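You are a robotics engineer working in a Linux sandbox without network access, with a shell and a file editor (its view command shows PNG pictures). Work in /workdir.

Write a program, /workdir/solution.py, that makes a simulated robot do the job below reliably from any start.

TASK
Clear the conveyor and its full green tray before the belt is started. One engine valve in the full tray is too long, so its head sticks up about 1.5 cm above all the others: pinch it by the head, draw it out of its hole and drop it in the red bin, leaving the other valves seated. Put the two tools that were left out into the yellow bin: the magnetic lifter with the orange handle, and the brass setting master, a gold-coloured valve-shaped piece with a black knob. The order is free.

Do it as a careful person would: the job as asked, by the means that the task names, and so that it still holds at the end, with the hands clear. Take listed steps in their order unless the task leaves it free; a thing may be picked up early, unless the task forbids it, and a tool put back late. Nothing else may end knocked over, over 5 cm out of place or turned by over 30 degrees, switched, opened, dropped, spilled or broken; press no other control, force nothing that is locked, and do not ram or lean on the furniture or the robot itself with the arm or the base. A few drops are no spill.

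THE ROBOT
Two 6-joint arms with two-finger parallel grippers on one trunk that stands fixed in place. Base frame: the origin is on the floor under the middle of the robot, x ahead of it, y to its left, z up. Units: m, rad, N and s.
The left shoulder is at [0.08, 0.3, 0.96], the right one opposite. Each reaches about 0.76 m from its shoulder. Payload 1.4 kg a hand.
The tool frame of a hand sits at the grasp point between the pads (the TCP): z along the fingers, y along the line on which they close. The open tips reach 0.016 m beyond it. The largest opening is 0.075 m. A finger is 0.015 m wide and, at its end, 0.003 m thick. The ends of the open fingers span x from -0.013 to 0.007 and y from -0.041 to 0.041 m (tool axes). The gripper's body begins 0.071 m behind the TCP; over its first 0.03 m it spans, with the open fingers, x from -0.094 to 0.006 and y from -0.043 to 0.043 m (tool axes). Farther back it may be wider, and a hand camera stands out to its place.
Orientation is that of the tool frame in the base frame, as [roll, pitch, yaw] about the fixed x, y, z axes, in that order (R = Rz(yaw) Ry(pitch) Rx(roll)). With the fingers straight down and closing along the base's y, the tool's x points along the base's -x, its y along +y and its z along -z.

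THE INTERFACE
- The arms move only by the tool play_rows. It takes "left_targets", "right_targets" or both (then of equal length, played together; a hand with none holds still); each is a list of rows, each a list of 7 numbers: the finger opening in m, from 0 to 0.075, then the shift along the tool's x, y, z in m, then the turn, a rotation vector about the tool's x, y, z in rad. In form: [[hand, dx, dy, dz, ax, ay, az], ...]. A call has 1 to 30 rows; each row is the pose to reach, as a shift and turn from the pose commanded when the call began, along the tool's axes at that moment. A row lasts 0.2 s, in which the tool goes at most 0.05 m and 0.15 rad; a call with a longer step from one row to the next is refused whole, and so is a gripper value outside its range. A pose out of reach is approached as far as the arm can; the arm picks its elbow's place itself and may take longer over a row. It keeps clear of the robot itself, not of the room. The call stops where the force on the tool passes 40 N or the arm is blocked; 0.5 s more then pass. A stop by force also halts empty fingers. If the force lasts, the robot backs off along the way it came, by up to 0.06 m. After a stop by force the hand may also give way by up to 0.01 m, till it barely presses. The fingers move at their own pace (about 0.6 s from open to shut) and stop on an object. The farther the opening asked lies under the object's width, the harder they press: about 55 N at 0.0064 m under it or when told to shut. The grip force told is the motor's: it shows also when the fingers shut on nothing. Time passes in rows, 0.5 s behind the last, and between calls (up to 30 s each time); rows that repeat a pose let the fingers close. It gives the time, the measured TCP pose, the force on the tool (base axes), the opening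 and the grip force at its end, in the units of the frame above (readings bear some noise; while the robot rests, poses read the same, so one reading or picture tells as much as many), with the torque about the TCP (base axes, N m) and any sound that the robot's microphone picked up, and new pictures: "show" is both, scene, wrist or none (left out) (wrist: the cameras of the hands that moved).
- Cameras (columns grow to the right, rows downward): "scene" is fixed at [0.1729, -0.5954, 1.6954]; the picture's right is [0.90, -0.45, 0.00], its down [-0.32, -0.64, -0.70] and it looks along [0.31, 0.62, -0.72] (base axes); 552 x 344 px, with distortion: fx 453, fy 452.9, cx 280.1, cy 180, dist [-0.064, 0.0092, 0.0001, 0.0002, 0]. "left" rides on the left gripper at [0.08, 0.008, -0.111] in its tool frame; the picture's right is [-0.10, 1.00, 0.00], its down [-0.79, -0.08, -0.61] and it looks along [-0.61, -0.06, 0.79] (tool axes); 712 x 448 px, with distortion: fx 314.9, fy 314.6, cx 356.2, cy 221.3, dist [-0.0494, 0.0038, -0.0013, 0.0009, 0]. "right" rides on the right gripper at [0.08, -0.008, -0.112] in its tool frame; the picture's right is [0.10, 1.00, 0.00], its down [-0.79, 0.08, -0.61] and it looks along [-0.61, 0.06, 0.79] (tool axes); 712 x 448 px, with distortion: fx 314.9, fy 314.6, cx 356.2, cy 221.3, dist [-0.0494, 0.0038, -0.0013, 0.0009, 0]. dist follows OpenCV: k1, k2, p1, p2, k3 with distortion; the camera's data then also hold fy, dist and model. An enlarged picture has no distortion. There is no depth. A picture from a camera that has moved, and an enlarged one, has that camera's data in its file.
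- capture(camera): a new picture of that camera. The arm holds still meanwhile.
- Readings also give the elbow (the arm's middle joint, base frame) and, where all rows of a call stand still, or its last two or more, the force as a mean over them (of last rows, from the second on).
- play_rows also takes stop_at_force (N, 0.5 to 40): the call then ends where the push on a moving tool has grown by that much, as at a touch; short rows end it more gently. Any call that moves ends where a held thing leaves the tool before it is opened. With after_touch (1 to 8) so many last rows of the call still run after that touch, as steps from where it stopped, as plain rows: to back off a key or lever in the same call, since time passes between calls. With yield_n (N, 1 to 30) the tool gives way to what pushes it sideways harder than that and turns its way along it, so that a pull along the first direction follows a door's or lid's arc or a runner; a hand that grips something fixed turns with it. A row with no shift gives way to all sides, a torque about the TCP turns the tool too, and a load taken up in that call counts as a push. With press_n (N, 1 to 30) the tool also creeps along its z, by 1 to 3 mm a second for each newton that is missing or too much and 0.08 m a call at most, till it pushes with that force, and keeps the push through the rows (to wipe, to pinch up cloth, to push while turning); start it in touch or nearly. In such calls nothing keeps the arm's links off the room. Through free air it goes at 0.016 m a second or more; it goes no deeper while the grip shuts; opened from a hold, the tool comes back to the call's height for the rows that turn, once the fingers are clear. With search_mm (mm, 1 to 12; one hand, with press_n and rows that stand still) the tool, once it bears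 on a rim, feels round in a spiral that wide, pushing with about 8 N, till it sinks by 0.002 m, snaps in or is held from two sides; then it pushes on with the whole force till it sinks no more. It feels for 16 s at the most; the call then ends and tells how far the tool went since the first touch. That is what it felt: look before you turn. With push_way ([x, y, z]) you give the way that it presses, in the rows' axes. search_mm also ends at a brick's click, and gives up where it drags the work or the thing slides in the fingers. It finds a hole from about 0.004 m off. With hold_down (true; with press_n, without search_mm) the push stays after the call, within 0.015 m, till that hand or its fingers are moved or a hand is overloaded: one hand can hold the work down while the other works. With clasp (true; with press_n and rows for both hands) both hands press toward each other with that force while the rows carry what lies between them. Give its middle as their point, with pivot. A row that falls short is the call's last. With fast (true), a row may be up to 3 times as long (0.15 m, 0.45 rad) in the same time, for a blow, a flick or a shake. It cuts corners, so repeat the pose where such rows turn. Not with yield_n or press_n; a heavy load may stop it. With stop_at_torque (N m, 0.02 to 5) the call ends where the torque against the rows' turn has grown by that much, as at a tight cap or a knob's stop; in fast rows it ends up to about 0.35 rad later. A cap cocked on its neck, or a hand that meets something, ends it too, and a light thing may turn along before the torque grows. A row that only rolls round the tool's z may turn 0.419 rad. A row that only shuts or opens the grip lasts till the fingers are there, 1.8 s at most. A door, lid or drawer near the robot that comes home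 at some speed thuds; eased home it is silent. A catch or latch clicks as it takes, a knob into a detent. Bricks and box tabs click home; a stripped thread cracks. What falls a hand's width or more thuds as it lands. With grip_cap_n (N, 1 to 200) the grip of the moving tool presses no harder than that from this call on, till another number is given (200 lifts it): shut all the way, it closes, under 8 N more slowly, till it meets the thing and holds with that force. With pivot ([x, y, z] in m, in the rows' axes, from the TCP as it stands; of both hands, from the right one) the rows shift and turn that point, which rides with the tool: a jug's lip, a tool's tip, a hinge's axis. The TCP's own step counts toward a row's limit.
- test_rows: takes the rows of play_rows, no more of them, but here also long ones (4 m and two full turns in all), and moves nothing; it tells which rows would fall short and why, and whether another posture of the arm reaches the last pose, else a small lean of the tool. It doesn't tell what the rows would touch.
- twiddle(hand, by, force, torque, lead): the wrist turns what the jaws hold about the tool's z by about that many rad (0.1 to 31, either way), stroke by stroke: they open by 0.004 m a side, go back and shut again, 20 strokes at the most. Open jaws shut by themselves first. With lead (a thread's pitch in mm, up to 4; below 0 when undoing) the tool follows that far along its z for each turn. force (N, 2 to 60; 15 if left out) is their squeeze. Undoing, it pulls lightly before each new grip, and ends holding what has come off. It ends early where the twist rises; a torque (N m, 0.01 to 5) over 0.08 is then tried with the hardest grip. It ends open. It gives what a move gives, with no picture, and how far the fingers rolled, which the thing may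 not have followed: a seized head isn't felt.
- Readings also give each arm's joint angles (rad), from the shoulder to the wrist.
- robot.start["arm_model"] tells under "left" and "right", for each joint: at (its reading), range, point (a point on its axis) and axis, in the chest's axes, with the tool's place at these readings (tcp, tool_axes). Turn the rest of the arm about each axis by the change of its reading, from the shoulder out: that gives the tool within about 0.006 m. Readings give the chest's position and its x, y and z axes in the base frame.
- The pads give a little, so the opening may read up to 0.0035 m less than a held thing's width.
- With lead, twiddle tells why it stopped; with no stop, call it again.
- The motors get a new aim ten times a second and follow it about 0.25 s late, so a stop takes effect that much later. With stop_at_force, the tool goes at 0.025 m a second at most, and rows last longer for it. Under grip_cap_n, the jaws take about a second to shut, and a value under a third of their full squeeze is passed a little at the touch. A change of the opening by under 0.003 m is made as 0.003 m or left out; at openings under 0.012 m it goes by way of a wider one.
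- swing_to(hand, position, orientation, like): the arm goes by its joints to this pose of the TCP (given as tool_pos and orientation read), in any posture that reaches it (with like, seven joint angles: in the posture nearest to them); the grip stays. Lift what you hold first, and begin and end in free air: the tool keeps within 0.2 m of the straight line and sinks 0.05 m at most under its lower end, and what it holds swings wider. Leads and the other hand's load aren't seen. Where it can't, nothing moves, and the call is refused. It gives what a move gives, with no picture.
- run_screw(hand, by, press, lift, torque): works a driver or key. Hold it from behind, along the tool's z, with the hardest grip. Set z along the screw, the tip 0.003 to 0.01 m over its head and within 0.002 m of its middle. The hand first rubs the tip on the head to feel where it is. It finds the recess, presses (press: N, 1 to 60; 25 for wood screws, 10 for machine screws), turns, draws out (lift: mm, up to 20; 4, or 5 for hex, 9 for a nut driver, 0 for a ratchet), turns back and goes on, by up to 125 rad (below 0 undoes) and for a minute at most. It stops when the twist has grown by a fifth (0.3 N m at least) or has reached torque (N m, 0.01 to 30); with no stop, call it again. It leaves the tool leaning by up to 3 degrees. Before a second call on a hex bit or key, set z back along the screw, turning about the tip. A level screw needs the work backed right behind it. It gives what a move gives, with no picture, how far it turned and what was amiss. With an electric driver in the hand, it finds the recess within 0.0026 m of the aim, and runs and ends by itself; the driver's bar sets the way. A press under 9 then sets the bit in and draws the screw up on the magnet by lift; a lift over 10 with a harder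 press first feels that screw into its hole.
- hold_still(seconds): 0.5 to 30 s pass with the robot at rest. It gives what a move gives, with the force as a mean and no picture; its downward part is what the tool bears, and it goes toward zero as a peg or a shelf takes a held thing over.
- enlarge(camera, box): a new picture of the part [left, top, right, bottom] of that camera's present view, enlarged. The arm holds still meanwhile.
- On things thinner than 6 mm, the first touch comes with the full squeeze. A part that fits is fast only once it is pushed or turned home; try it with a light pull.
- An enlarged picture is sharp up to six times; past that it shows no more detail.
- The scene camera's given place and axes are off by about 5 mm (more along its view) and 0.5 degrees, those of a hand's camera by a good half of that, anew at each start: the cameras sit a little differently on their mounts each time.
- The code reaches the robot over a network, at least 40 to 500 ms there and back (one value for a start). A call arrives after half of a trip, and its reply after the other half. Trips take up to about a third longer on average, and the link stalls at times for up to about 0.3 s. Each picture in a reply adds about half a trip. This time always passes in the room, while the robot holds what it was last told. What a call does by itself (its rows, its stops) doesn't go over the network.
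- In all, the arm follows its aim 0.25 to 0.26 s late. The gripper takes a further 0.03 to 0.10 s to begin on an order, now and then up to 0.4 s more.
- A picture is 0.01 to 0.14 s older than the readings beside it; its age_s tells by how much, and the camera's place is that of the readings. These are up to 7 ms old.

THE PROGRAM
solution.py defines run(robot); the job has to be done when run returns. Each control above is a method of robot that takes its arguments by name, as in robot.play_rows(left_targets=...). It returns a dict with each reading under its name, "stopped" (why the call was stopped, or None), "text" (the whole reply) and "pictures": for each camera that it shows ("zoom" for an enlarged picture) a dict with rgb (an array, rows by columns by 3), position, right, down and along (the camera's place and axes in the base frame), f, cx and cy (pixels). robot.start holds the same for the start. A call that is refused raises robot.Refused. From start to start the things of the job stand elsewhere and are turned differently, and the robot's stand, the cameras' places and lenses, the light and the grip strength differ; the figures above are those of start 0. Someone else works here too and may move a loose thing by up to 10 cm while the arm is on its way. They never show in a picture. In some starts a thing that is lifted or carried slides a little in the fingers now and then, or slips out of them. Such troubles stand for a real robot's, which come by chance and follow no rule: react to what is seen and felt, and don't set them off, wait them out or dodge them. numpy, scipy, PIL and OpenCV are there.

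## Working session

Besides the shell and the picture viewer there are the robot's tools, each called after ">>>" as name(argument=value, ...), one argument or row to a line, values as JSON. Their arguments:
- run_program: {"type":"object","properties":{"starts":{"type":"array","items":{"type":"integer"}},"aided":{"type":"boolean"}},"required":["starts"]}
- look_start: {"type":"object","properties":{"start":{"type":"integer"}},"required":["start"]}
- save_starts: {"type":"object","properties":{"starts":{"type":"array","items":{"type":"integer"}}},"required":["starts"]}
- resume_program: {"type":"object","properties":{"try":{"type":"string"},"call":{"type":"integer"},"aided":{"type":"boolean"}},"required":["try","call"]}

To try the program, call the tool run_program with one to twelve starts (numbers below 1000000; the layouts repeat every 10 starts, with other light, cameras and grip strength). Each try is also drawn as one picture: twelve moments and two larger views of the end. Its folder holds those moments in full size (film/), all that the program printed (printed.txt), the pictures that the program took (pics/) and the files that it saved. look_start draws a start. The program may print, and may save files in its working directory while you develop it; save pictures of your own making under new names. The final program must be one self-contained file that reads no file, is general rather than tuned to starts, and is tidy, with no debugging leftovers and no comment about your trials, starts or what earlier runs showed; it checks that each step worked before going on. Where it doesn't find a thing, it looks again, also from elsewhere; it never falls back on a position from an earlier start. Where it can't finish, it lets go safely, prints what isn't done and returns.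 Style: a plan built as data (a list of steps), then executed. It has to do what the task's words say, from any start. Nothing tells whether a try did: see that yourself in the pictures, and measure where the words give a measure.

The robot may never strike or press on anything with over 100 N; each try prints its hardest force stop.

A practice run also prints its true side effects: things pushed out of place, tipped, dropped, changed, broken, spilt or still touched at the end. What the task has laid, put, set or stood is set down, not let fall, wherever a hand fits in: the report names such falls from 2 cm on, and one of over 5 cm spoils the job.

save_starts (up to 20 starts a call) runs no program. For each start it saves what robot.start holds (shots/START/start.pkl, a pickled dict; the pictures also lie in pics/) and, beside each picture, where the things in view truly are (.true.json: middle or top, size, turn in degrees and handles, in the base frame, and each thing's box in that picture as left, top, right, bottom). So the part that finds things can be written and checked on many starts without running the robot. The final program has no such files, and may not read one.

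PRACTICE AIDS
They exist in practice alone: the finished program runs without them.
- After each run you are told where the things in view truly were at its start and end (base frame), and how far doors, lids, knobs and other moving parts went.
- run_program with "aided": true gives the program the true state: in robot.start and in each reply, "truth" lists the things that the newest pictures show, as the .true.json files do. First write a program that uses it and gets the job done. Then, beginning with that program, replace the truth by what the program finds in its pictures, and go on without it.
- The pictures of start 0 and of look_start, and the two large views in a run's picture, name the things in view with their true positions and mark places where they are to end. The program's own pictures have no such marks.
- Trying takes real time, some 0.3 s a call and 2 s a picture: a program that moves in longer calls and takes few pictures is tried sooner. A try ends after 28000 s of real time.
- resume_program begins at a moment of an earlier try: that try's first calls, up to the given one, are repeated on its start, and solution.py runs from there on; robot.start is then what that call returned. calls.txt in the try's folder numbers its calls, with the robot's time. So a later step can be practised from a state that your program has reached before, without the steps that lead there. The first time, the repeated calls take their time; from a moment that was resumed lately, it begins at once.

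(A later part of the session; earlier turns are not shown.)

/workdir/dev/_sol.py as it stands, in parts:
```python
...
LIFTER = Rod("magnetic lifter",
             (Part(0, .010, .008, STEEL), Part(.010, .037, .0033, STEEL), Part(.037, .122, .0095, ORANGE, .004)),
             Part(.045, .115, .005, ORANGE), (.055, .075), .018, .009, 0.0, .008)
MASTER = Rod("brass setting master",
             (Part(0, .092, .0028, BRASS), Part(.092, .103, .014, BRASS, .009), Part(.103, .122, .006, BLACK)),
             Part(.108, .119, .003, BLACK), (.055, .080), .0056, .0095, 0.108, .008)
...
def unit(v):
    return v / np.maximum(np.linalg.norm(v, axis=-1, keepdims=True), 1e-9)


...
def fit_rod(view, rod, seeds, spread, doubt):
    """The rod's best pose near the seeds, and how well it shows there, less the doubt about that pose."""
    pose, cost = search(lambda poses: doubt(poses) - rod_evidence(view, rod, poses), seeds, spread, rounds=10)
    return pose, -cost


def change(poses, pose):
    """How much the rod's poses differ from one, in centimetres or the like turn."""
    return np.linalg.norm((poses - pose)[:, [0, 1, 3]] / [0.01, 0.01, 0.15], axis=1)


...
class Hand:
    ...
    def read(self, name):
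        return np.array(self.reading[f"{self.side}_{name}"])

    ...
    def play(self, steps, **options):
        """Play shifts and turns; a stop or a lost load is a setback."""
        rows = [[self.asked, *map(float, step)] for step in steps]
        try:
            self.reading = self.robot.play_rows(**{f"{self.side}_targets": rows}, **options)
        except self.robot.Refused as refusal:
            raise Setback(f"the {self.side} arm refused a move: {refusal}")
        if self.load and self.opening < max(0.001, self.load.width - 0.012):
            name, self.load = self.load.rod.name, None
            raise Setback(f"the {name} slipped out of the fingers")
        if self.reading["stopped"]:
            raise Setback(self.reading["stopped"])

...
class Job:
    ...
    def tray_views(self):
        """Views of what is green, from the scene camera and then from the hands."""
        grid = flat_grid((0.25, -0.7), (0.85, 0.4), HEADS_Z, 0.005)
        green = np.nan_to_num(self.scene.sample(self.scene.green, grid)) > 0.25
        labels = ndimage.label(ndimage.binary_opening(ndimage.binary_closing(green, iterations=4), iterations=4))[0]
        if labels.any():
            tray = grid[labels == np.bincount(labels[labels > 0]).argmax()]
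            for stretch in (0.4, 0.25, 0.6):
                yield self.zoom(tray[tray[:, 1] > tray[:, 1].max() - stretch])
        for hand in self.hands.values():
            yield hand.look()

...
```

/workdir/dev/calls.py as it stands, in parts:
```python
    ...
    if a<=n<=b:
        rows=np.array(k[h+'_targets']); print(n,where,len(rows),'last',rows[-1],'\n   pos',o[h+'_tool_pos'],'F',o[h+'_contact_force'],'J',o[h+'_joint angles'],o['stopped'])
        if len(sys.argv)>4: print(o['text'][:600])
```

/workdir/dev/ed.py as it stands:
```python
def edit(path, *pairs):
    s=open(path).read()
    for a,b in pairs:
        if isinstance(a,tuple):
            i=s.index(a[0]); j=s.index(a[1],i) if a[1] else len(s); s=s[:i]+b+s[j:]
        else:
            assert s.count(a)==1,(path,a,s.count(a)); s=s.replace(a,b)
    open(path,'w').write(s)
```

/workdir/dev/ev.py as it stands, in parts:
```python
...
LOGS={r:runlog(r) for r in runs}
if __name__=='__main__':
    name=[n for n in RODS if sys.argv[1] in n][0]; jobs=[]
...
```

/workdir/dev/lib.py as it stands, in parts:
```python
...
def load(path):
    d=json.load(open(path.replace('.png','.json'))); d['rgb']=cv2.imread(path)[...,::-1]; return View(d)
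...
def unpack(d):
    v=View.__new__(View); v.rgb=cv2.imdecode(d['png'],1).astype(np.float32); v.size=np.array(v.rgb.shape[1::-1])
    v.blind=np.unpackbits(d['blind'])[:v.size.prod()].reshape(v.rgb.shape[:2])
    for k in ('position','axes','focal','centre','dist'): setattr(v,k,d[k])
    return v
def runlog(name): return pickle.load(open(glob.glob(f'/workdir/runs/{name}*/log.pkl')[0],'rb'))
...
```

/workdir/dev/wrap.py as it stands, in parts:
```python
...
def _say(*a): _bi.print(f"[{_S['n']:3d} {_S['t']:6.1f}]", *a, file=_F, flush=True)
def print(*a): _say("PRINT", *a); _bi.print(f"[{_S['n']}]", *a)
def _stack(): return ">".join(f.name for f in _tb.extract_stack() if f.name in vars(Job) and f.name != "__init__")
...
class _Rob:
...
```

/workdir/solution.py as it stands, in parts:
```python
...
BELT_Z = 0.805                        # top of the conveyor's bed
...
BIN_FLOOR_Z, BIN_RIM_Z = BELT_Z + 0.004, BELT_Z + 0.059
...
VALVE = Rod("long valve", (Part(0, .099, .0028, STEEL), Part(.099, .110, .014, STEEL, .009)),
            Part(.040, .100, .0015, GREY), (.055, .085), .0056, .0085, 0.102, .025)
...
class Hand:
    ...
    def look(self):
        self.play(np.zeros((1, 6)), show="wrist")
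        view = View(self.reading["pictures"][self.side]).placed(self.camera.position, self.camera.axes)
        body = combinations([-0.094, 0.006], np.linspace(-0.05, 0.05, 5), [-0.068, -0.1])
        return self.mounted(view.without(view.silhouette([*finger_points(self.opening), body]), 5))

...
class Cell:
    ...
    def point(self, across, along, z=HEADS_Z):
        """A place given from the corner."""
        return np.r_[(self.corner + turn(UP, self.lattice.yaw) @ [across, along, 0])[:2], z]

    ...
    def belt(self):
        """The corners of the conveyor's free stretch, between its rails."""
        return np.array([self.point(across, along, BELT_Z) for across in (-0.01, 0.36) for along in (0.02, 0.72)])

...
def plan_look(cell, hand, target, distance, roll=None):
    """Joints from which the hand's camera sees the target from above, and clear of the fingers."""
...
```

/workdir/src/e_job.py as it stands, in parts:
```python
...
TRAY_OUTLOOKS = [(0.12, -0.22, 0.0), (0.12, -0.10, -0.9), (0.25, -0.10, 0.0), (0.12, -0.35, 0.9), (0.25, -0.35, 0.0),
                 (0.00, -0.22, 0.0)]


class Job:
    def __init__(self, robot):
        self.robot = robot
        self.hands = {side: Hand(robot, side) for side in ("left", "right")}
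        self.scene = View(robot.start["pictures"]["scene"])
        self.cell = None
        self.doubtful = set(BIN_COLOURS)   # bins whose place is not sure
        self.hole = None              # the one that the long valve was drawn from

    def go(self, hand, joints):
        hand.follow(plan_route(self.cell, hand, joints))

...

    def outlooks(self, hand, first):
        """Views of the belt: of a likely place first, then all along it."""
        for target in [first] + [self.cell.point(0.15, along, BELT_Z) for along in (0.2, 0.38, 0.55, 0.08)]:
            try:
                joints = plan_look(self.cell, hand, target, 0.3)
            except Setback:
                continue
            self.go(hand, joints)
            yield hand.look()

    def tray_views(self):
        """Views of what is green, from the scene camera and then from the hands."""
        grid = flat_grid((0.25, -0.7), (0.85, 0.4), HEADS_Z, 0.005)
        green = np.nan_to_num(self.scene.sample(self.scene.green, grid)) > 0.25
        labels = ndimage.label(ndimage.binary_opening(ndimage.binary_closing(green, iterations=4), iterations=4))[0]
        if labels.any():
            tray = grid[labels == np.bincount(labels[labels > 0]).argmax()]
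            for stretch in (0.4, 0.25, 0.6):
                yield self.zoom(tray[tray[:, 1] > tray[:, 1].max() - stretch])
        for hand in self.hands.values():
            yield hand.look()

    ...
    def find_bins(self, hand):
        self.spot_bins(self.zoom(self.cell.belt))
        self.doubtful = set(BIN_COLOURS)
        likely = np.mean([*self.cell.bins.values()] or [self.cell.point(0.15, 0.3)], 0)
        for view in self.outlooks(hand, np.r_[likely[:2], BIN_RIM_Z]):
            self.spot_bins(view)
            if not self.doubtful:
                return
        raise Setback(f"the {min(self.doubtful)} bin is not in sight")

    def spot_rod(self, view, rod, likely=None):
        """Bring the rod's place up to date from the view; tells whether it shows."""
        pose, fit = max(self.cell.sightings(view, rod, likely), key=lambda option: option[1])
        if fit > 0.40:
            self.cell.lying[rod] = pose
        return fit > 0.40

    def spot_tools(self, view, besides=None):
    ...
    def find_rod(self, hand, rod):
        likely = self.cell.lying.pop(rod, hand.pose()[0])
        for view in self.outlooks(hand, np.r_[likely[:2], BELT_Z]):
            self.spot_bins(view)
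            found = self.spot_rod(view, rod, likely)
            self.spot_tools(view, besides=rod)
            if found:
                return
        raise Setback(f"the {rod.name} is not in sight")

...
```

```bash
cd /workdir/dev; cat > depth.py <<'EOF'
from lib import *
import re
from multiprocessing import Pool
def work(run):
    L=runlog(run); txt=open(f'/workdir/runs/{run}/dbg.txt').read().split('\n'); out=[]
    for i,l in enumerate(txt):
        m=re.match(r'\[ *(\d+) .*grip 0 -> ([\d.]+) ([\d.]+)',l)
        if not m: continue
        n=int(m[1]); w=float(m[2])
        if w>0.024 or w<0.002: continue
        rod=LIFTER if w>0.012 else MASTER
        k=max(j for j,d in enumerate(L['views']) if d['n']<n); d=L['views'][k]
        if d.get('side')!='left': continue
        v=unpack(d['view']); p0=d['cell']['lying'][rod.name]
        pose,fit=fit_rod(v,rod,p0,(0.008,0.008,0,0.08,0),lambda q:0.02*change(q,p0))
        seeds=[np.r_[pose[:3]+unit(pose[:3]-v.position)*s,pose[3:]] for s in np.arange(-0.012,0.0121,0.001)]
        q,f2=fit_rod(v,rod,seeds,(0.003,0.003,0.002,0.03,0),lambda q:0*q[:,0])
        p,R=d['pose']; slip=[x for x in txt[i:i+14] if 'slipped' in x]
        ld=[x for x in txt[i:i+14] if ' load ' in x]
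        out.append(f"{run:12s} {rod.name[:6]} w={w:.4f} fixed {((pose[:3]-p)@R*1000).round(1)} {fit:.2f} free {((q[:3]-p)@R*1000).round(1)} {f2:.2f} dz {1000*(q[2]-pose[2]):.1f} lean {np.degrees(np.arccos(-R[2,2])):.0f} "+('SLIP' if slip and not ld else re.findall(r'load (\[[^\]]*\])',ld[0])[0] if ld else '')+(' later-slip' if slip and ld else ''))
    return out
if __name__=='__main__':
    runs=[os.path.basename(os.path.dirname(p)) for p in sorted(glob.glob('/workdir/runs/01[2-9]*/log.pkl'))]
    with Pool(2) as P: R=[x for o in P.map(work,runs) for x in o]
    print('\n'.join(sorted(R,key=lambda s:s[13:19])))
EOF
python3 depth.py
```

```text
012_start1   brass  w=0.0043 fixed [-16.4  -0.6   9.6] 0.67 free [-18.6  -1.   16.4] 0.70 dz -6.6 lean 4 SLIP
012_start1   brass  w=0.0032 fixed [-15.6  -1.5  11.7] 0.40 free [-17.7  -1.7  15.8] 0.43 dz -3.8 lean 14 [-0.0149 -0.      0.0108]
012_start3   brass  w=0.0042 fixed [-17.    0.5   8.9] 0.64 free [-19.    0.1  14.3] 0.68 dz -5.2 lean 5 SLIP
012_start3   brass  w=0.0042 fixed [-19.8   1.7   9. ] 0.72 free [-20.    1.6   9.2] 0.73 dz -0.1 lean 1 SLIP
012_start3   brass  w=0.0042 fixed [-20.1   1.1   9.3] 0.63 free [-22.8   0.   17.4] 0.73 dz -7.7 lean 10 [-0.0207  0.0001  0.0101]
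012_start4   brass  w=0.0042 fixed [-21.3   0.6   8.6] 0.73 free [-21.3   0.7   8.5] 0.74 dz 0.1 lean 3 [-0.0215  0.0001  0.0086]
012_start6   brass  w=0.0041 fixed [-15.1   1.7   7.9] 0.65 free [-16.1   1.5  11.1] 0.68 dz -3.1 lean 6 [-0.016   0.0002  0.0081]
013_start10  brass  w=0.0043 fixed [-16.1   1.1   9.3] 0.73 free [-17.    0.4  12.1] 0.74 dz -2.7 lean 4 [-0.0168 -0.0005  0.0095]
013_start11  brass  w=0.0042 fixed [-12.8  -0.5  10.4] 0.72 free [-13.3  -0.6  11.9] 0.73 dz -1.4 lean 6 [-0.0136  0.0003  0.0088]
013_start12  brass  w=0.0042 fixed [-13.7   0.1   7.4] 0.66 free [-14.4  -0.4  10.2] 0.67 dz -2.7 lean 2 [-0.0141  0.      0.007 ]
013_start5   brass  w=0.0042 fixed [-18.    0.7   8.2] 0.65 free [-19.5   0.2  13.4] 0.71 dz -5.1 lean 3 [-0.0185 -0.0002  0.0079]
013_start7   brass  w=0.0042 fixed [-16.    0.8   9.6] 0.72 free [-17.9   0.6  15.4] 0.76 dz -5.6 lean 5 [-0.0165 -0.0001  0.0104]
013_start9   brass  w=0.0041 fixed [-17.    1.4   9.5] 0.66 free [-17.1   1.4   9.6] 0.67 dz -0.1 lean 4 [-0.0173  0.0004  0.0084]
014_start13  brass  w=0.0042 fixed [-15.8  -0.2  10.2] 0.68 free [-16.1  -0.4  11. ] 0.69 dz -0.8 lean 3 [-0.0162  0.0002  0.0078]
014_start14  brass  w=0.0041 fixed [-16.7   1.1   8.9] 0.68 free [-17.    1.2   9.4] 0.69 dz -0.5 lean 6 [-0.0171  0.0008  0.0069]
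014_start15  brass  w=0.0043 fixed [10.6 -0.3  7.1] 0.37 free [-1.  -1.1 18.7] 0.45 dz -10.8 lean 4 [ 0.0105 -0.      0.0052]
014_start16  brass  w=0.0042 fixed [-16.6   0.6   9.6] 0.69 free [-18.8  -0.1  15.5] 0.73 dz -5.6 lean 7 [-0.0181  0.0003  0.0088]
014_start17  brass  w=0.0043 fixed [-21.1  -0.5  10.6] 0.68 free [-22.4  -0.5  14. ] 0.72 dz -3.4 lean 3 [-0.0221  0.0002  0.0102]
014_start18  brass  w=0.0042 fixed [-11.8   0.3   9.6] 0.69 free [-13.3  -0.4  14.7] 0.71 dz -5.0 lean 4 [-0.0136 -0.0002  0.007 ]
014_start19  brass  w=0.0043 fixed [-14.9   1.    9.1] 0.68 free [-15.9   0.7  13.1] 0.71 dz -3.9 lean 4 [-0.0157  0.0002  0.009 ]
014_start20  brass  w=0.0042 fixed [-20.9   2.    9.3] 0.67 free [-22.2   1.9  13.2] 0.72 dz -3.9 lean 1 [-0.0212  0.0004  0.0073]
015_start19  brass  w=0.0043 fixed [-21.3   0.5  10.6] 0.67 free [-23.7   0.   16.8] 0.72 dz -5.9 lean 5 [-0.0216  0.001   0.0102]
015_start21  brass  w=0.0043 fixed [-18.5  -0.1   8. ] 0.69 free [-20.1  -0.7  13.1] 0.69 dz -5.0 lean 3 [-0.0193  0.0002  0.0074]
015_start22  brass  w=0.0042 fixed [-16.5   1.6   9.5] 0.69 free [-16.3   1.6   9.1] 0.70 dz 0.4 lean 1 [-0.0175  0.0002  0.0062]
015_start23  brass  w=0.0042 fixed [-20.4  -0.7  10.9] 0.69 free [-21.6  -0.6  13.7] 0.71 dz -2.7 lean 4 [-0.0213 -0.0003  0.0098]
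015_start24  brass  w=0.0042 fixed [-18.2   0.5  11.3] 0.66 free [-19.8  -0.2  15.7] 0.70 dz -4.1 lean 7 [-0.019   0.0005  0.0102]
015_start25  brass  w=0.0042 fixed [15.5  0.3  8.1] 0.36 free [ 4.5 -1.  19.5] 0.45 dz -10.9 lean 3 [ 0.0147 -0.      0.0076]
015_start26  brass  w=0.0042 fixed [ 8.2 -1.   6.3] 0.40 free [-3.4 -1.5 17.5] 0.56 dz -10.6 lean 3 [ 0.0086 -0.      0.0062]
015_start27  brass  w=0.0043 fixed [-15.3   2.1   9.1] 0.71 free [-16.8   1.7  14.1] 0.73 dz -4.8 lean 6 [-0.0156  0.0005  0.0092]
012_start1   magnet w=0.0196 fixed [-1.5 -1.3  8.6] 0.53 free [-3.2 -1.3 10.5] 0.57 dz -1.9 lean 4 [-0.0031  0.0001  0.0081]
012_start3   magnet w=0.0195 fixed [-8.6  0.1  9.1] 0.49 free [-13.   -0.4  15. ] 0.59 dz -6.0 lean 6 SLIP
012_start3   magnet w=0.0195 fixed [-11.6  -1.6   9.3] 0.46 free [-14.3  -3.9  15.5] 0.53 dz -6.3 lean 6 [-0.0106  0.      0.0124]
012_start4   magnet w=0.0198 fixed [-3.6  1.   9.1] 0.57 free [-2.   1.   7.4] 0.60 dz 1.8 lean 2 SLIP
012_start4   magnet w=0.0198 fixed [-9.2 -2.2  8.1] 0.66 free [-9.2 -2.2  8.1] 0.67 dz -0.0 lean 0 [-0.0096 -0.0001  0.0082]
012_start6   magnet w=0.0198 fixed [-1.9  1.1 10.5] 0.52 free [-1.1  1.2  9.9] 0.53 dz 0.7 lean 4 [-0.0029 -0.0001  0.0058]
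013_start10  magnet w=0.0197 fixed [-11.6   0.    8. ] 0.50 free [-11.7  -0.2   9.4] 0.54 dz -1.4 lean 4 [-0.0116 -0.0001  0.0079]
013_start11  magnet w=0.0196 fixed [-10.8   0.9  10.9] 0.53 free [-11.5   0.9  12.8] 0.58 dz -1.8 lean 4 [-0.0117  0.      0.0096]
013_start12  magnet w=0.0185 fixed [-4.3 -0.7 10.7] 0.53 free [-5.8 -1.  17.1] 0.62 dz -6.3 lean 4 [-0.0038 -0.0004  0.0134]
013_start5   magnet w=0.0196 fixed [-3.7  0.8  7.9] 0.52 free [-5.1  0.6  9.7] 0.56 dz -1.8 lean 5 [-0.0046 -0.0002  0.0072]
013_start7   magnet w=0.0196 fixed [-8.2  1.2  9.5] 0.51 free [-9.4  1.  12.4] 0.57 dz -2.9 lean 3 [-0.0093 -0.0002  0.0108]
013_start9   magnet w=0.0198 fixed [-11.1  -0.3  10. ] 0.50 free [-11.   -0.4  11.6] 0.53 dz -1.5 lean 4 [-0.0108 -0.0002  0.0072]
014_start13  magnet w=0.0194 fixed [-7.7  0.8  9.1] 0.55 free [-8.1  0.8  9.4] 0.56 dz -0.3 lean 6 [-0.0097 -0.      0.0087]
014_start14  magnet w=0.0198 fixed [-6.1 -1.7  9.6] 0.59 free [-5.4 -1.7  8.9] 0.61 dz 0.7 lean 3 [-0.0066  0.      0.0073]
014_start15  magnet w=0.0181 fixed [ 1.2 -1.1 11. ] 0.55 free [ 0.5 -1.5 16. ] 0.67 dz -5.0 lean 4 [ 0.0015 -0.0006  0.014 ]
014_start16  magnet w=0.0199 fixed [-4.8 -0.2  7.7] 0.53 free [-7.8  1.2 12.3] 0.55 dz -4.4 lean 3 [-0.0064  0.      0.0063]
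014_start17  magnet w=0.0194 fixed [ 0.9 -0.3 10.5] 0.49 free [-3.  -0.4 12.4] 0.54 dz -2.0 lean 4 [-0.0044 -0.      0.0078]
014_start18  magnet w=0.0198 fixed [1.8 0.  9.2] 0.54 free [ 0.9 -0.3 13.3] 0.63 dz -4.1 lean 3 [0.0031 0.0001 0.0059]
014_start19  magnet w=0.0197 fixed [ 1.8 -0.8  8. ] 0.52 free [ 1.4 -0.9 10. ] 0.57 dz -2.0 lean 5 [-0.0003  0.0003  0.0074] later-slip
014_start20  magnet w=0.0198 fixed [-12.    0.1   9.1] 0.52 free [-12.5   0.1  10.7] 0.56 dz -1.6 lean 4 [-0.0124 -0.0002  0.0103]
015_start19  magnet w=0.0196 fixed [-1.5  1.   9. ] 0.53 free [-1.9  0.9 10.5] 0.56 dz -1.5 lean 5 [-0.0033  0.0004  0.009 ]
015_start21  magnet w=0.0198 fixed [-9.4  1.5  8.7] 0.49 free [-6.5  1.5  5.9] 0.50 dz 2.6 lean 5 [-0.0155  0.0004  0.0103]
015_start22  magnet w=0.0196 fixed [-0.3 -1.5  9.2] 0.55 free [-1.3 -1.9 14.6] 0.62 dz -5.3 lean 4 SLIP
015_start22  magnet w=0.0178 fixed [-7.8 -0.1 12.7] 0.57 free [-10.   -0.3  19.2] 0.61 dz -6.4 lean 8 [-0.0076 -0.0003  0.0152]
015_start23  magnet w=0.0198 fixed [4.7 2.2 8.8] 0.58 free [4.6 2.2 9.8] 0.59 dz -1.0 lean 5 SLIP
015_start23  magnet w=0.0196 fixed [-6.5  0.5 10.1] 0.54 free [-6.8  0.5 11.3] 0.57 dz -1.2 lean 8 [-0.0078 -0.0003  0.0115]
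015_start24  magnet w=0.0197 fixed [-6.7 -2.9  9.5] 0.56 free [-6.  -2.9  8.9] 0.57 dz 0.6 lean 3 [-0.006  -0.0002  0.0088]
015_start25  magnet w=0.0198 fixed [14.8 -1.3  8.8] 0.49 free [14.5 -1.3 15.1] 0.64 dz -6.3 lean 4 [ 0.0144 -0.0002  0.0137]
015_start26  magnet w=0.0198 fixed [-11.6  -0.4   8.3] 0.51 free [-14.6   1.   13.4] 0.56 dz -4.9 lean 4 SLIP
015_start26  magnet w=0.0192 fixed [4.7 0.1 9.6] 0.52 free [ 1.7 -0.1 13.7] 0.54 dz -4.0 lean 12 [0.004  0.0002 0.0106]
015_start27  magnet w=0.0198 fixed [-6.5  0.6  9.4] 0.54 free [-7.4  0.6 11. ] 0.56 dz -1.6 lean 4 [-0.0076  0.0002  0.0082]
```

```bash
cd /workdir/dev; cat > t31.py <<'EOF'
from lib import *
for p in sorted(glob.glob('/workdir/runs/01[0-9]*/log.pkl')):
    run=os.path.basename(os.path.dirname(p)); C=runlog(run)['calls']
    for a,b in zip(C,C[1:]):
        if b[4]['stopped'] and 'left the tool' in b[4]['stopped']:
            h=b[2]; rows=b[3][h+'_targets']
            print(run,b[0],b[1],len(rows),'rows',b[4]['stopped'][:18],'dt',round(b[4]['clock']-a[4]['clock'],2),'moved',np.subtract(b[4][h+'_tool_pos'],a[4][h+'_tool_pos']).round(3),'asked',np.round(rows[-1][1:4],3),'open',b[4][h+'_opening'],'|',b[4]['text'][-160:].replace('\n',' ') if 'sound' in b[4]['text'].lower() or 'thud' in b[4]['text'] else '')
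EOF
python3 t31.py
```

```text
010_start3 25 stow>pick 4 rows stopped in row 4 ( dt 2.0 moved [-0.015 -0.001  0.046] asked [-0.001 -0.01  -0.058] open 0.0 | 
012_start1 59 stow>pick 4 rows stopped in row 4 ( dt 1.5 moved [-0.02   0.005  0.048] asked [ 0.003 -0.018 -0.056] open 0.0 | 
012_start3 28 stow>pick 4 rows stopped in row 4 ( dt 2.2 moved [-0.017 -0.002  0.042] asked [-0.003 -0.011 -0.058] open 0.0 | 
012_start3 71 stow>pick 4 rows stopped in row 4 ( dt 1.9 moved [-0.018 -0.001  0.048] asked [-0.005 -0.021 -0.055] open 0.0 | 
012_start3 86 stow>pick 4 rows stopped in row 4 ( dt 1.9 moved [-0.022  0.     0.046] asked [-0.004 -0.022 -0.055] open 0.0 | 
012_start4 26 stow>pick 4 rows stopped in row 4 ( dt 1.6 moved [-0.016 -0.001  0.036] asked [-0.002 -0.01  -0.058] open 0.0 |  0.0, 0.0], [0.0, 1.0, 0.0], [0.0, 0.0, 1.0]] heard: thud stopped in row 4 (left hand): the held thing left the tool; the commanded pose is now the measured one
014_start19 50 stow>put>go 10 rows stopped in row 7 ( dt 5.9 moved [ 0.029 -0.122  0.043] asked [-0.184  0.038 -0.037] open 0.0 | 
015_start22 26 stow>pick 6 rows stopped in row 6 ( dt 2.2 moved [-0.011 -0.002  0.068] asked [ 0.005  0.003 -0.087] open 0.0 | 
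015_start23 24 stow>pick 6 rows stopped in row 6 ( dt 2.4 moved [-0.005 -0.001  0.07 ] asked [-0.003 -0.001 -0.087] open 0.0 |  0.0, 0.0], [0.0, 1.0, 0.0], [0.0, 0.0, 1.0]] heard: thud stopped in row 6 (left hand): the held thing left the tool; the commanded pose is now the measured one
015_start26 28 stow>pick 6 rows stopped in row 6 ( dt 1.9 moved [-0.003  0.     0.069] asked [-0.002 -0.001 -0.087] open 0.0 | 
```

```bash
cd /workdir/dev; cat > /tmp/e6.py <<'EOF'
import sys; sys.path.insert(0,'/workdir/dev')
from ed import edit
edit('/workdir/src/e_job.py',
('''                 (0.00, -0.22, 0.0)]
''','''                 (0.00, -0.22, 0.0)]
BELT_OUTLOOKS = np.array([(0.24, 0.18), (0.10, 0.15), (0.10, 0.36), (0.26, 0.36), (0.24, 0.55), (0.10, 0.55)])
CLEAR, FAINT = 0.40, 0.15             # how well a rod has to show to count as seen, and to be worth a better look
'''),
('''        self.hole = None              # the one''','''        self.leads = {}               # thing: where to look for it next
        self.random = np.random.default_rng(0)
        self.hole = None              # the one'''),
(('    def outlooks(self, hand, first):','    def tray_views'),'''    def outlooks(self, hand, thing):
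        """Views by turns of the latest lead to the thing and of the next part of the belt."""
        for place in BELT_OUTLOOKS + self.random.uniform(-0.03, 0.03, BELT_OUTLOOKS.shape):
            leads = [self.leads.pop(thing)] if thing in self.leads else []
            for target in leads + [self.cell.point(*place)]:
                try:
                    joints = plan_look(self.cell, hand, np.r_[target[:2], BELT_Z + 0.02], 0.3)
                except Setback:
                    continue
                self.go(hand, joints)
                yield hand.look()

'''),
('''        likely = np.mean([*self.cell.bins.values()] or [self.cell.point(0.15, 0.3)], 0)
        for view in self.outlooks(hand, np.r_[likely[:2], BIN_RIM_Z]):
''','''        if self.cell.bins:
            self.leads["bins"] = np.mean([*self.cell.bins.values()], 0)
        for view in self.outlooks(hand, "bins"):
'''),
('''        if fit > 0.40:
            self.cell.lying[rod] = pose
        return fit > 0.40
''','''        if fit > CLEAR:
            self.cell.lying[rod] = pose
            self.leads.pop(rod, None)
        elif fit > FAINT:
            self.leads[rod] = pose
        return fit > CLEAR
'''),
('''        likely = self.cell.lying.pop(rod, hand.pose()[0])
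        for view in self.outlooks(hand, np.r_[likely[:2], BELT_Z]):
''','''        likely = self.leads[rod] = self.cell.lying.pop(rod, self.leads.get(rod, hand.pose()[0]))
        for view in self.outlooks(hand, rod):
'''))
EOF
python3 /tmp/e6.py
cat > sab.py <<'EOF'

# ======== DEV SABOTAGE: opens the fingers mid-carry to exercise the recovery ========
_call0 = _Rob.__getattr__
def _sab(s, name):
    inner = _call0(s, name)
    if name != "play_rows": return inner
    def call(**k):
        if "plan" not in _S:
            rnd = np.random.default_rng(int(abs(s.start["pictures"]["scene"]["position"][0]) * 1e5) + _SEED)
            _S["plan"] = {r.name: [w, f] for r, w, f in [(LIFTER, "put>go", rnd.uniform(*_FL)), (MASTER, "put>go", rnd.uniform(*_FM)),
                          (VALVE, rnd.choice(_WV), rnd.uniform(*_FV))] if r.name[:4] in _WHO}
            _say("SAB plan", _S["plan"])
        h = "left" if "left_targets" in k else "right"; hand = _S["job"].hands[h]; rows = k[h + "_targets"]
        todo = hand.load and _S["plan"].get(hand.load.rod.name)
        if todo and _stack().endswith(todo[0]) and np.abs(np.array(rows)[:, 1:]).max() > 0.01:
            if todo[0] == "draw" and todo[1] > 0.25:
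                todo[1] -= 0.25; return inner(**k)
            del _S["plan"][hand.load.rod.name]
            inner(**{h + "_targets": rows[:max(1, int(round(len(rows) * todo[1] * (4 if todo[0] == "draw" else 1))))]})
            inner(**{h + "_targets": [[hand.opening + 0.012] + [0] * 6] * 3})
            o = dict(inner(**{h + "_targets": [[0] * 7] * 3}, show="both")); _say("SABOTAGE", hand.load.rod.name, o[h + "_tool_pos"], o[h + "_opening"])
            o["stopped"] = "the held thing left the tool"; return o
        return inner(**k)
    return call
_Rob.__getattr__ = _sab
EOF
cat > mks.sh <<'EOF'
#!/bin/bash
# mks.sh 'python settings'
cd /workdir; (cat src/*.py dev/wrap.py dev/sab.py; echo '_SEED=0; _WHO="magn bras long"; _FL=_FM=(0.2,1.0); _FV=(0.05,1.0); _WV=["draw","put>go"]'; echo "$1") > solution.py
python3 -m py_compile solution.py && rm -rf __pycache__ && wc -l solution.py
EOF
chmod +x mks.sh; ./mks.sh 'ATTEMPTS=4'
```

```text
1500 solution.py
```

>>> run_program(
  starts=[25,28,29,30,31,32],
  aided=true,
)

```text
start 25: the program ran to its end; ended at 554 s after 157 calls; force stops 0; side effects: master was dropped, not set down; magnet lifter was dropped, not set down; brass setting master was let fall 9 cm into its place; magnetic lifter was let fall 10 cm into its place; picture: runs/016_start25/film.png
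truly, at the start (base frame, m): long engine valve middle [0.582, -0.288, 0.881], turned -180.0 degrees; reject bin middle [0.488, 0.079, 0.835], turned -90.0 degrees; brass setting master middle [0.468, 0.218, 0.814], turned 180.0 degrees; rework bin middle [0.608, 0.08, 0.835], turned -90.0 degrees; magnetic lifter middle [0.59, 0.277, 0.814], turned 180.0 degrees; engine valve middle [0.372, -0.453, 0.882], turned 180.0 degrees; engine valve middle [0.372, -0.5, 0.882], turned -180.0 degrees; engine valve middle [0.372, -0.406, 0.882], turned 180.0 degrees; engine valve middle [0.395, -0.476, 0.882], turned 180.0 degrees; engine valve middle [0.395, -0.429, 0.882], turned -180.0 degrees; engine valve middle [0.372, -0.547, 0.882], turned 180.0 degrees; engine valve middle [0.372, -0.359, 0.882], turned -180.0 degrees; engine valve middle [0.395, -0.523, 0.882], turned -180.0 degrees; engine valve middle [0.395, -0.382, 0.882], turned -180.0 degrees; engine valve middle [0.419, -0.453, 0.882], turned 180.0 degrees; engine valve middle [0.419, -0.5, 0.882], turned 180.0 degrees
truly, at the end (base frame, m): long engine valve middle [0.477, 0.117, 0.817], turned -157.0 degrees; reject bin middle [0.5, 0.095, 0.835], turned -87.0 degrees; brass setting master middle [0.556, 0.145, 0.814], turned 26.0 degrees; rework bin middle [0.616, 0.081, 0.835], turned -94.0 degrees; magnetic lifter middle [0.642, 0.073, 0.818], turned 170.0 degrees; engine valve middle [0.372, -0.5, 0.882], turned -180.0 degrees; engine valve middle [0.372, -0.453, 0.882], turned 180.0 degrees; engine valve middle [0.372, -0.547, 0.882], turned 180.0 degrees; engine valve middle [0.395, -0.476, 0.882], turned 180.0 degrees; engine valve middle [0.372, -0.406, 0.882], turned 180.0 degrees; engine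 valve middle [0.395, -0.523, 0.882], turned -180.0 degrees; engine valve middle [0.395, -0.429, 0.882], turned -180.0 degrees; engine valve middle [0.419, -0.5, 0.882], turned 180.0 degrees; engine valve middle [0.419, -0.453, 0.882], turned 180.0 degrees; engine valve middle [0.395, -0.57, 0.882], turned -180.0 degrees; engine valve middle [0.395, -0.382, 0.882], turned -180.0 degrees
[28] put the lifter into the yellow bin: the magnetic lifter slipped out of the fingers
[48] put the master into the yellow bin: the brass setting master slipped out of the fingers
[56] put the master into the yellow bin: something is in the left hand's way
[67] put the master into the yellow bin: something is in the left hand's way
[76] put the master into the yellow bin: something is in the left hand's way
[77] take the left hand away: the left arm fell short of its aim
[111] drop the long valve into the red bin: the long valve slipped out of the fingers
[157] not done: put the master into the yellow bin

start 28: the program ran to its end; ended at 506 s after 147 calls; force stops 0; side effects: magnet lifter was dropped, not set down; magnetic lifter was let fall 10 cm into its place; picture: runs/016_start28/film.png
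truly, at the start (base frame, m): long engine valve middle [0.582, -0.288, 0.881], turned -180.0 degrees; reject bin middle [0.488, 0.079, 0.835], turned -90.0 degrees; brass setting master middle [0.468, 0.218, 0.814], turned 180.0 degrees; rework bin middle [0.608, 0.08, 0.835], turned -90.0 degrees; magnetic lifter middle [0.59, 0.277, 0.814], turned 180.0 degrees; engine valve middle [0.372, -0.453, 0.882], turned 180.0 degrees; engine valve middle [0.372, -0.5, 0.882], turned -180.0 degrees; engine valve middle [0.372, -0.406, 0.882], turned 180.0 degrees; engine valve middle [0.372, -0.547, 0.882], turned 180.0 degrees; engine valve middle [0.395, -0.476, 0.882], turned 180.0 degrees; engine valve middle [0.395, -0.429, 0.882], turned -180.0 degrees; engine valve middle [0.395, -0.523, 0.882], turned -180.0 degrees; engine valve middle [0.372, -0.359, 0.882], turned -180.0 degrees; engine valve middle [0.395, -0.382, 0.882], turned -180.0 degrees; engine valve middle [0.419, -0.453, 0.882], turned 180.0 degrees; engine valve middle [0.419, -0.5, 0.882], turned 180.0 degrees
truly, at the end (base frame, m): reject bin middle [0.488, 0.077, 0.835], turned -90.0 degrees; brass setting master middle [0.614, 0.086, 0.818], turned -22.0 degrees; rework bin middle [0.61, 0.077, 0.835], turned -91.0 degrees; magnetic lifter middle [0.641, 0.071, 0.818], turned 0.0 degrees; engine valve middle [0.372, -0.5, 0.882], turned -180.0 degrees; engine valve middle [0.372, -0.453, 0.882], turned 180.0 degrees; engine valve middle [0.372, -0.547, 0.882], turned 180.0 degrees; engine valve middle [0.395, -0.476, 0.882], turned 180.0 degrees; engine valve middle [0.395, -0.523, 0.882], turned -180.0 degrees; engine valve middle [0.372, -0.406, 0.882], turned 180.0 degrees; engine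 valve middle [0.395, -0.429, 0.882], turned -180.0 degrees; engine valve middle [0.395, -0.57, 0.882], turned -180.0 degrees; engine valve middle [0.419, -0.5, 0.882], turned 180.0 degrees; engine valve middle [0.419, -0.453, 0.882], turned 180.0 degrees; engine valve middle [0.419, -0.547, 0.882], turned -180.0 degrees; engine valve middle [0.395, -0.382, 0.882], turned -180.0 degrees
[31] put the lifter into the yellow bin: the magnetic lifter slipped out of the fingers
[50] put the master into the yellow bin: the brass setting master slipped out of the fingers
[112] drop the long valve into the red bin: the long valve slipped out of the fingers
[147] all done

start 29: the program ran to its end; ended at 658 s after 159 calls; force stops 0; side effects: master was dropped, not set down; magnet lifter was dropped, not set down; brass setting master was let fall 8 cm into its place; magnetic lifter was let fall 11 cm into its place; picture: runs/016_start29/film.png
truly, at the start (base frame, m): long engine valve middle [0.582, -0.238, 0.881], turned -180.0 degrees; reject bin middle [0.488, 0.129, 0.835], turned -90.0 degrees; brass setting master middle [0.468, 0.268, 0.814], turned 180.0 degrees; rework bin middle [0.608, 0.13, 0.835], turned -90.0 degrees; magnetic lifter middle [0.59, 0.327, 0.814], turned 180.0 degrees; engine valve middle [0.372, -0.45, 0.882], turned -180.0 degrees; engine valve middle [0.372, -0.497, 0.882], turned 180.0 degrees; engine valve middle [0.372, -0.403, 0.882], turned 180.0 degrees; engine valve middle [0.395, -0.473, 0.882], turned -180.0 degrees; engine valve middle [0.395, -0.426, 0.882], turned 180.0 degrees; engine valve middle [0.395, -0.52, 0.882], turned -180.0 degrees; engine valve middle [0.372, -0.356, 0.882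], turned 180.0 degrees; engine valve middle [0.395, -0.379, 0.882], turned -180.0 degrees; engine valve middle [0.419, -0.45, 0.882], turned 180.0 degrees; engine valve middle [0.419, -0.497, 0.882], turned -180.0 degrees; engine valve middle [0.419, -0.403, 0.882], turned 180.0 degrees
truly, at the end (base frame, m): long engine valve middle [0.625, -0.235, 0.934], turned 131.0 degrees; reject bin middle [0.488, 0.127, 0.835], turned -89.0 degrees; brass setting master middle [0.634, 0.118, 0.818], turned -177.0 degrees; rework bin middle [0.613, 0.132, 0.835], turned -92.0 degrees; magnetic lifter middle [0.59, 0.143, 0.818], turned 166.0 degrees; engine valve middle [0.372, -0.497, 0.882], turned 180.0 degrees; engine valve middle [0.372, -0.45, 0.882], turned -180.0 degrees; engine valve middle [0.395, -0.52, 0.882], turned -180.0 degrees; engine valve middle [0.395, -0.473, 0.882], turned -180.0 degrees; engine valve middle [0.372, -0.403, 0.882], turned 180.0 degrees; engine valve middle [0.395, -0.426, 0.882], turned 180.0 degrees; engine valve middle [0.419, -0.497, 0.882], turned -180.0 degrees; engine valve middle [0.395, -0.379, 0.882], turned -180.0 degrees; engine valve middle [0.442, -0.52, 0.882], turned 180.0 degrees; engine valve middle [0.442, -0.473, 0.882], turned -180.0 degrees; engine valve middle [0.372, -0.356, 0.882], turned 180.0 degrees
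[38] put the lifter into the yellow bin: the magnetic lifter slipped out of the fingers
[59] put the master into the yellow bin: the brass setting master slipped out of the fingers
[94] drop the long valve into the red bin: the long valve slipped out of the fingers
[114] drop the long valve into the red bin: the long valve is no longer where it was seen
[136] drop the long valve into the red bin: the long valve is no longer where it was seen
[157] drop the long valve into the red bin: the long valve is no longer where it was seen
[159] not done: drop the long valve into the red bin

start 30: the program ran to its end; ended at 853 s after 211 calls; force stops 0; side effects: magnet lifter was dropped, not set down; magnetic lifter was let fall 9 cm into its place; picture: runs/016_start30/film.png
truly, at the start (base frame, m): long engine valve middle [0.582, -0.288, 0.881], turned -180.0 degrees; reject bin middle [0.488, 0.079, 0.835], turned -90.0 degrees; brass setting master middle [0.468, 0.218, 0.814], turned 180.0 degrees; rework bin middle [0.61, 0.09, 0.835], turned 88.0 degrees; magnetic lifter middle [0.59, 0.277, 0.814], turned 180.0 degrees; engine valve middle [0.372, -0.453, 0.882], turned 180.0 degrees; engine valve middle [0.372, -0.5, 0.882], turned -180.0 degrees; engine valve middle [0.372, -0.406, 0.882], turned 180.0 degrees; engine valve middle [0.395, -0.476, 0.882], turned 180.0 degrees; engine valve middle [0.395, -0.429, 0.882], turned -180.0 degrees; engine valve middle [0.395, -0.523, 0.882], turned -180.0 degrees; engine valve middle [0.372, -0.359, 0.882], turned -180.0 degrees; engine valve middle [0.395, -0.382, 0.882], turned -180.0 degrees; engine valve middle [0.419, -0.453, 0.882], turned 180.0 degrees; engine valve middle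 [0.419, -0.5, 0.882], turned 180.0 degrees; engine valve middle [0.419, -0.406, 0.882], turned -180.0 degrees
truly, at the end (base frame, m): long engine valve middle [0.55, -0.02, 0.813], turned 111.0 degrees; reject bin middle [0.488, 0.078, 0.835], turned -90.0 degrees; brass setting master middle [0.628, 0.089, 0.818], turned 151.0 degrees; rework bin middle [0.612, 0.09, 0.835], turned 87.0 degrees; magnetic lifter middle [0.58, 0.097, 0.818], turned 174.0 degrees; engine valve middle [0.372, -0.5, 0.882], turned -180.0 degrees; engine valve middle [0.372, -0.453, 0.882], turned 180.0 degrees; engine valve middle [0.372, -0.547, 0.882], turned 180.0 degrees; engine valve middle [0.395, -0.476, 0.882], turned 180.0 degrees; engine valve middle [0.395, -0.523, 0.882], turned -180.0 degrees; engine valve middle [0.372, -0.406, 0.882], turned 180.0 degrees; engine valve middle [0.395, -0.429, 0.882], turned -180.0 degrees; engine valve middle [0.419, -0.5, 0.882], turned 180.0 degrees; engine valve middle [0.395, -0.57, 0.882], turned -180.0 degrees; engine valve middle [0.419, -0.453, 0.882], turned 180.0 degrees; engine valve middle [0.395, -0.382, 0.882], turned -180.0 degrees
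[32] put the lifter into the yellow bin: the magnetic lifter slipped out of the fingers
[54] put the master into the yellow bin: the brass setting master slipped out of the fingers
[78] put the master into the yellow bin: the brass setting master is not in sight
[149] drop the long valve into the red bin: the long valve slipped out of the fingers
[169] drop the long valve into the red bin: the long valve is no longer where it was seen
[189] drop the long valve into the red bin: the long valve is no longer where it was seen
[209] drop the long valve into the red bin: the long valve is no longer where it was seen
[211] not done: drop the long valve into the red bin

start 31: the program ran to its end; ended at 578 s after 163 calls; force stops 0; side effects: master was dropped, not set down; magnet lifter was dropped, not set down; brass setting master was let fall 9 cm into its place; magnetic lifter was let fall 10 cm into its place; picture: runs/016_start31/film.png
truly, at the start (base frame, m): long engine valve middle [0.582, -0.288, 0.881], turned -180.0 degrees; reject bin middle [0.488, 0.079, 0.835], turned -90.0 degrees; brass setting master middle [0.468, 0.218, 0.814], turned 180.0 degrees; rework bin middle [0.611, 0.104, 0.835], turned 87.0 degrees; magnetic lifter middle [0.59, 0.277, 0.814], turned 180.0 degrees; engine valve middle [0.372, -0.453, 0.882], turned 180.0 degrees; engine valve middle [0.372, -0.5, 0.882], turned -180.0 degrees; engine valve middle [0.372, -0.406, 0.882], turned 180.0 degrees; engine valve middle [0.395, -0.476, 0.882], turned 180.0 degrees; engine valve middle [0.372, -0.547, 0.882], turned 180.0 degrees; engine valve middle [0.395, -0.429, 0.882], turned -180.0 degrees; engine valve middle [0.372, -0.359, 0.882],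 turned -180.0 degrees; engine valve middle [0.395, -0.523, 0.882], turned -180.0 degrees; engine valve middle [0.395, -0.382, 0.882], turned -180.0 degrees; engine valve middle [0.419, -0.453, 0.882], turned 180.0 degrees; engine valve middle [0.419, -0.5, 0.882], turned 180.0 degrees
truly, at the end (base frame, m): long engine valve middle [0.542, -0.208, 0.937], turned -162.0 degrees; reject bin middle [0.488, 0.078, 0.835], turned -90.0 degrees; brass setting master middle [0.596, 0.103, 0.818], turned -173.0 degrees; rework bin middle [0.612, 0.103, 0.835], turned 87.0 degrees; magnetic lifter middle [0.623, 0.094, 0.818], turned 93.0 degrees; engine valve middle [0.372, -0.5, 0.882], turned -180.0 degrees; engine valve middle [0.372, -0.453, 0.882], turned 180.0 degrees; engine valve middle [0.372, -0.547, 0.882], turned 180.0 degrees; engine valve middle [0.395, -0.476, 0.882], turned 180.0 degrees; engine valve middle [0.395, -0.523, 0.882], turned -180.0 degrees; engine valve middle [0.372, -0.406, 0.882], turned 180.0 degrees; engine valve middle [0.395, -0.429, 0.882], turned -180.0 degrees; engine valve middle [0.395, -0.57, 0.882], turned -180.0 degrees; engine valve middle [0.419, -0.5, 0.882], turned 180.0 degrees; engine valve middle [0.419, -0.453, 0.882], turned 180.0 degrees; engine valve middle [0.419, -0.547, 0.882], turned -180.0 degrees
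[34] put the lifter into the yellow bin: the magnetic lifter slipped out of the fingers
[54] put the master into the yellow bin: the brass setting master slipped out of the fingers
[99] drop the long valve into the red bin: the long valve slipped out of the fingers
[119] drop the long valve into the red bin: the long valve is no longer where it was seen
[140] drop the long valve into the red bin: the long valve is no longer where it was seen
[161] drop the long valve into the red bin: the long valve is no longer where it was seen
[163] not done: drop the long valve into the red bin

start 32: the program ran to its end; ended at 928 s after 212 calls; force stops 0; side effects: magnet lifter was dropped, not set down; brass setting master was let fall 5 cm into its place; magnetic lifter was let fall 7 cm into its place; picture: runs/016_start32/film.png
truly, at the start (base frame, m): long engine valve middle [0.582, -0.238, 0.881], turned -180.0 degrees; reject bin middle [0.488, 0.129, 0.835], turned -90.0 degrees; brass setting master middle [0.468, 0.268, 0.814], turned 180.0 degrees; rework bin middle [0.616, 0.062, 0.835], turned 91.0 degrees; magnetic lifter middle [0.59, 0.327, 0.814], turned 180.0 degrees; engine valve middle [0.372, -0.45, 0.882], turned -180.0 degrees; engine valve middle [0.372, -0.497, 0.882], turned 180.0 degrees; engine valve middle [0.372, -0.403, 0.882], turned 180.0 degrees; engine valve middle [0.395, -0.473, 0.882], turned -180.0 degrees; engine valve middle [0.395, -0.426, 0.882], turned 180.0 degrees; engine valve middle [0.372, -0.356, 0.882], turned 180.0 degrees; engine valve middle [0.395, -0.52, 0.882], turned -180.0 degrees; engine valve middle [0.395, -0.379, 0.882], turned -180.0 degrees; engine valve middle [0.419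, -0.45, 0.882], turned 180.0 degrees; engine valve middle [0.419, -0.497, 0.882], turned -180.0 degrees; engine valve middle [0.419, -0.403, 0.882], turned 180.0 degrees
truly, at the end (base frame, m): long engine valve middle [0.464, 0.136, 0.817], turned 176.0 degrees; reject bin middle [0.49, 0.125, 0.835], turned -89.0 degrees; brass setting master middle [0.582, 0.159, 0.866], turned 173.0 degrees; rework bin middle [0.617, 0.062, 0.835], turned 90.0 degrees; magnetic lifter middle [0.608, 0.063, 0.818], turned -25.0 degrees; engine valve middle [0.372, -0.497, 0.882], turned 180.0 degrees; engine valve middle [0.372, -0.45, 0.882], turned -180.0 degrees; engine valve middle [0.395, -0.473, 0.882], turned -180.0 degrees; engine valve middle [0.372, -0.403, 0.882], turned 180.0 degrees; engine valve middle [0.395, -0.52, 0.882], turned -180.0 degrees; engine valve middle [0.395, -0.426, 0.882], turned 180.0 degrees; engine valve middle [0.419, -0.497, 0.882], turned -180.0 degrees; engine valve middle [0.419, -0.45, 0.882], turned 180.0 degrees; engine valve middle [0.395, -0.379, 0.882], turned -180.0 degrees; engine valve middle [0.372, -0.356, 0.882], turned 180.0 degrees; engine valve middle [0.419, -0.403, 0.882], turned 180.0 degrees
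[29] put the lifter into the yellow bin: the magnetic lifter slipped out of the fingers
[59] put the master into the yellow bin: the brass setting master slipped out of the fingers
[83] put the master into the yellow bin: the brass setting master is not in sight
[107] put the master into the yellow bin: the brass setting master is not in sight
[131] put the master into the yellow bin: the brass setting master is not in sight
[174] drop the long valve into the red bin: the long valve slipped out of the fingers
[190] drop the long valve into the red bin: the long valve lies where the fingers cannot take it
[212] not done: put the master into the yellow bin
```

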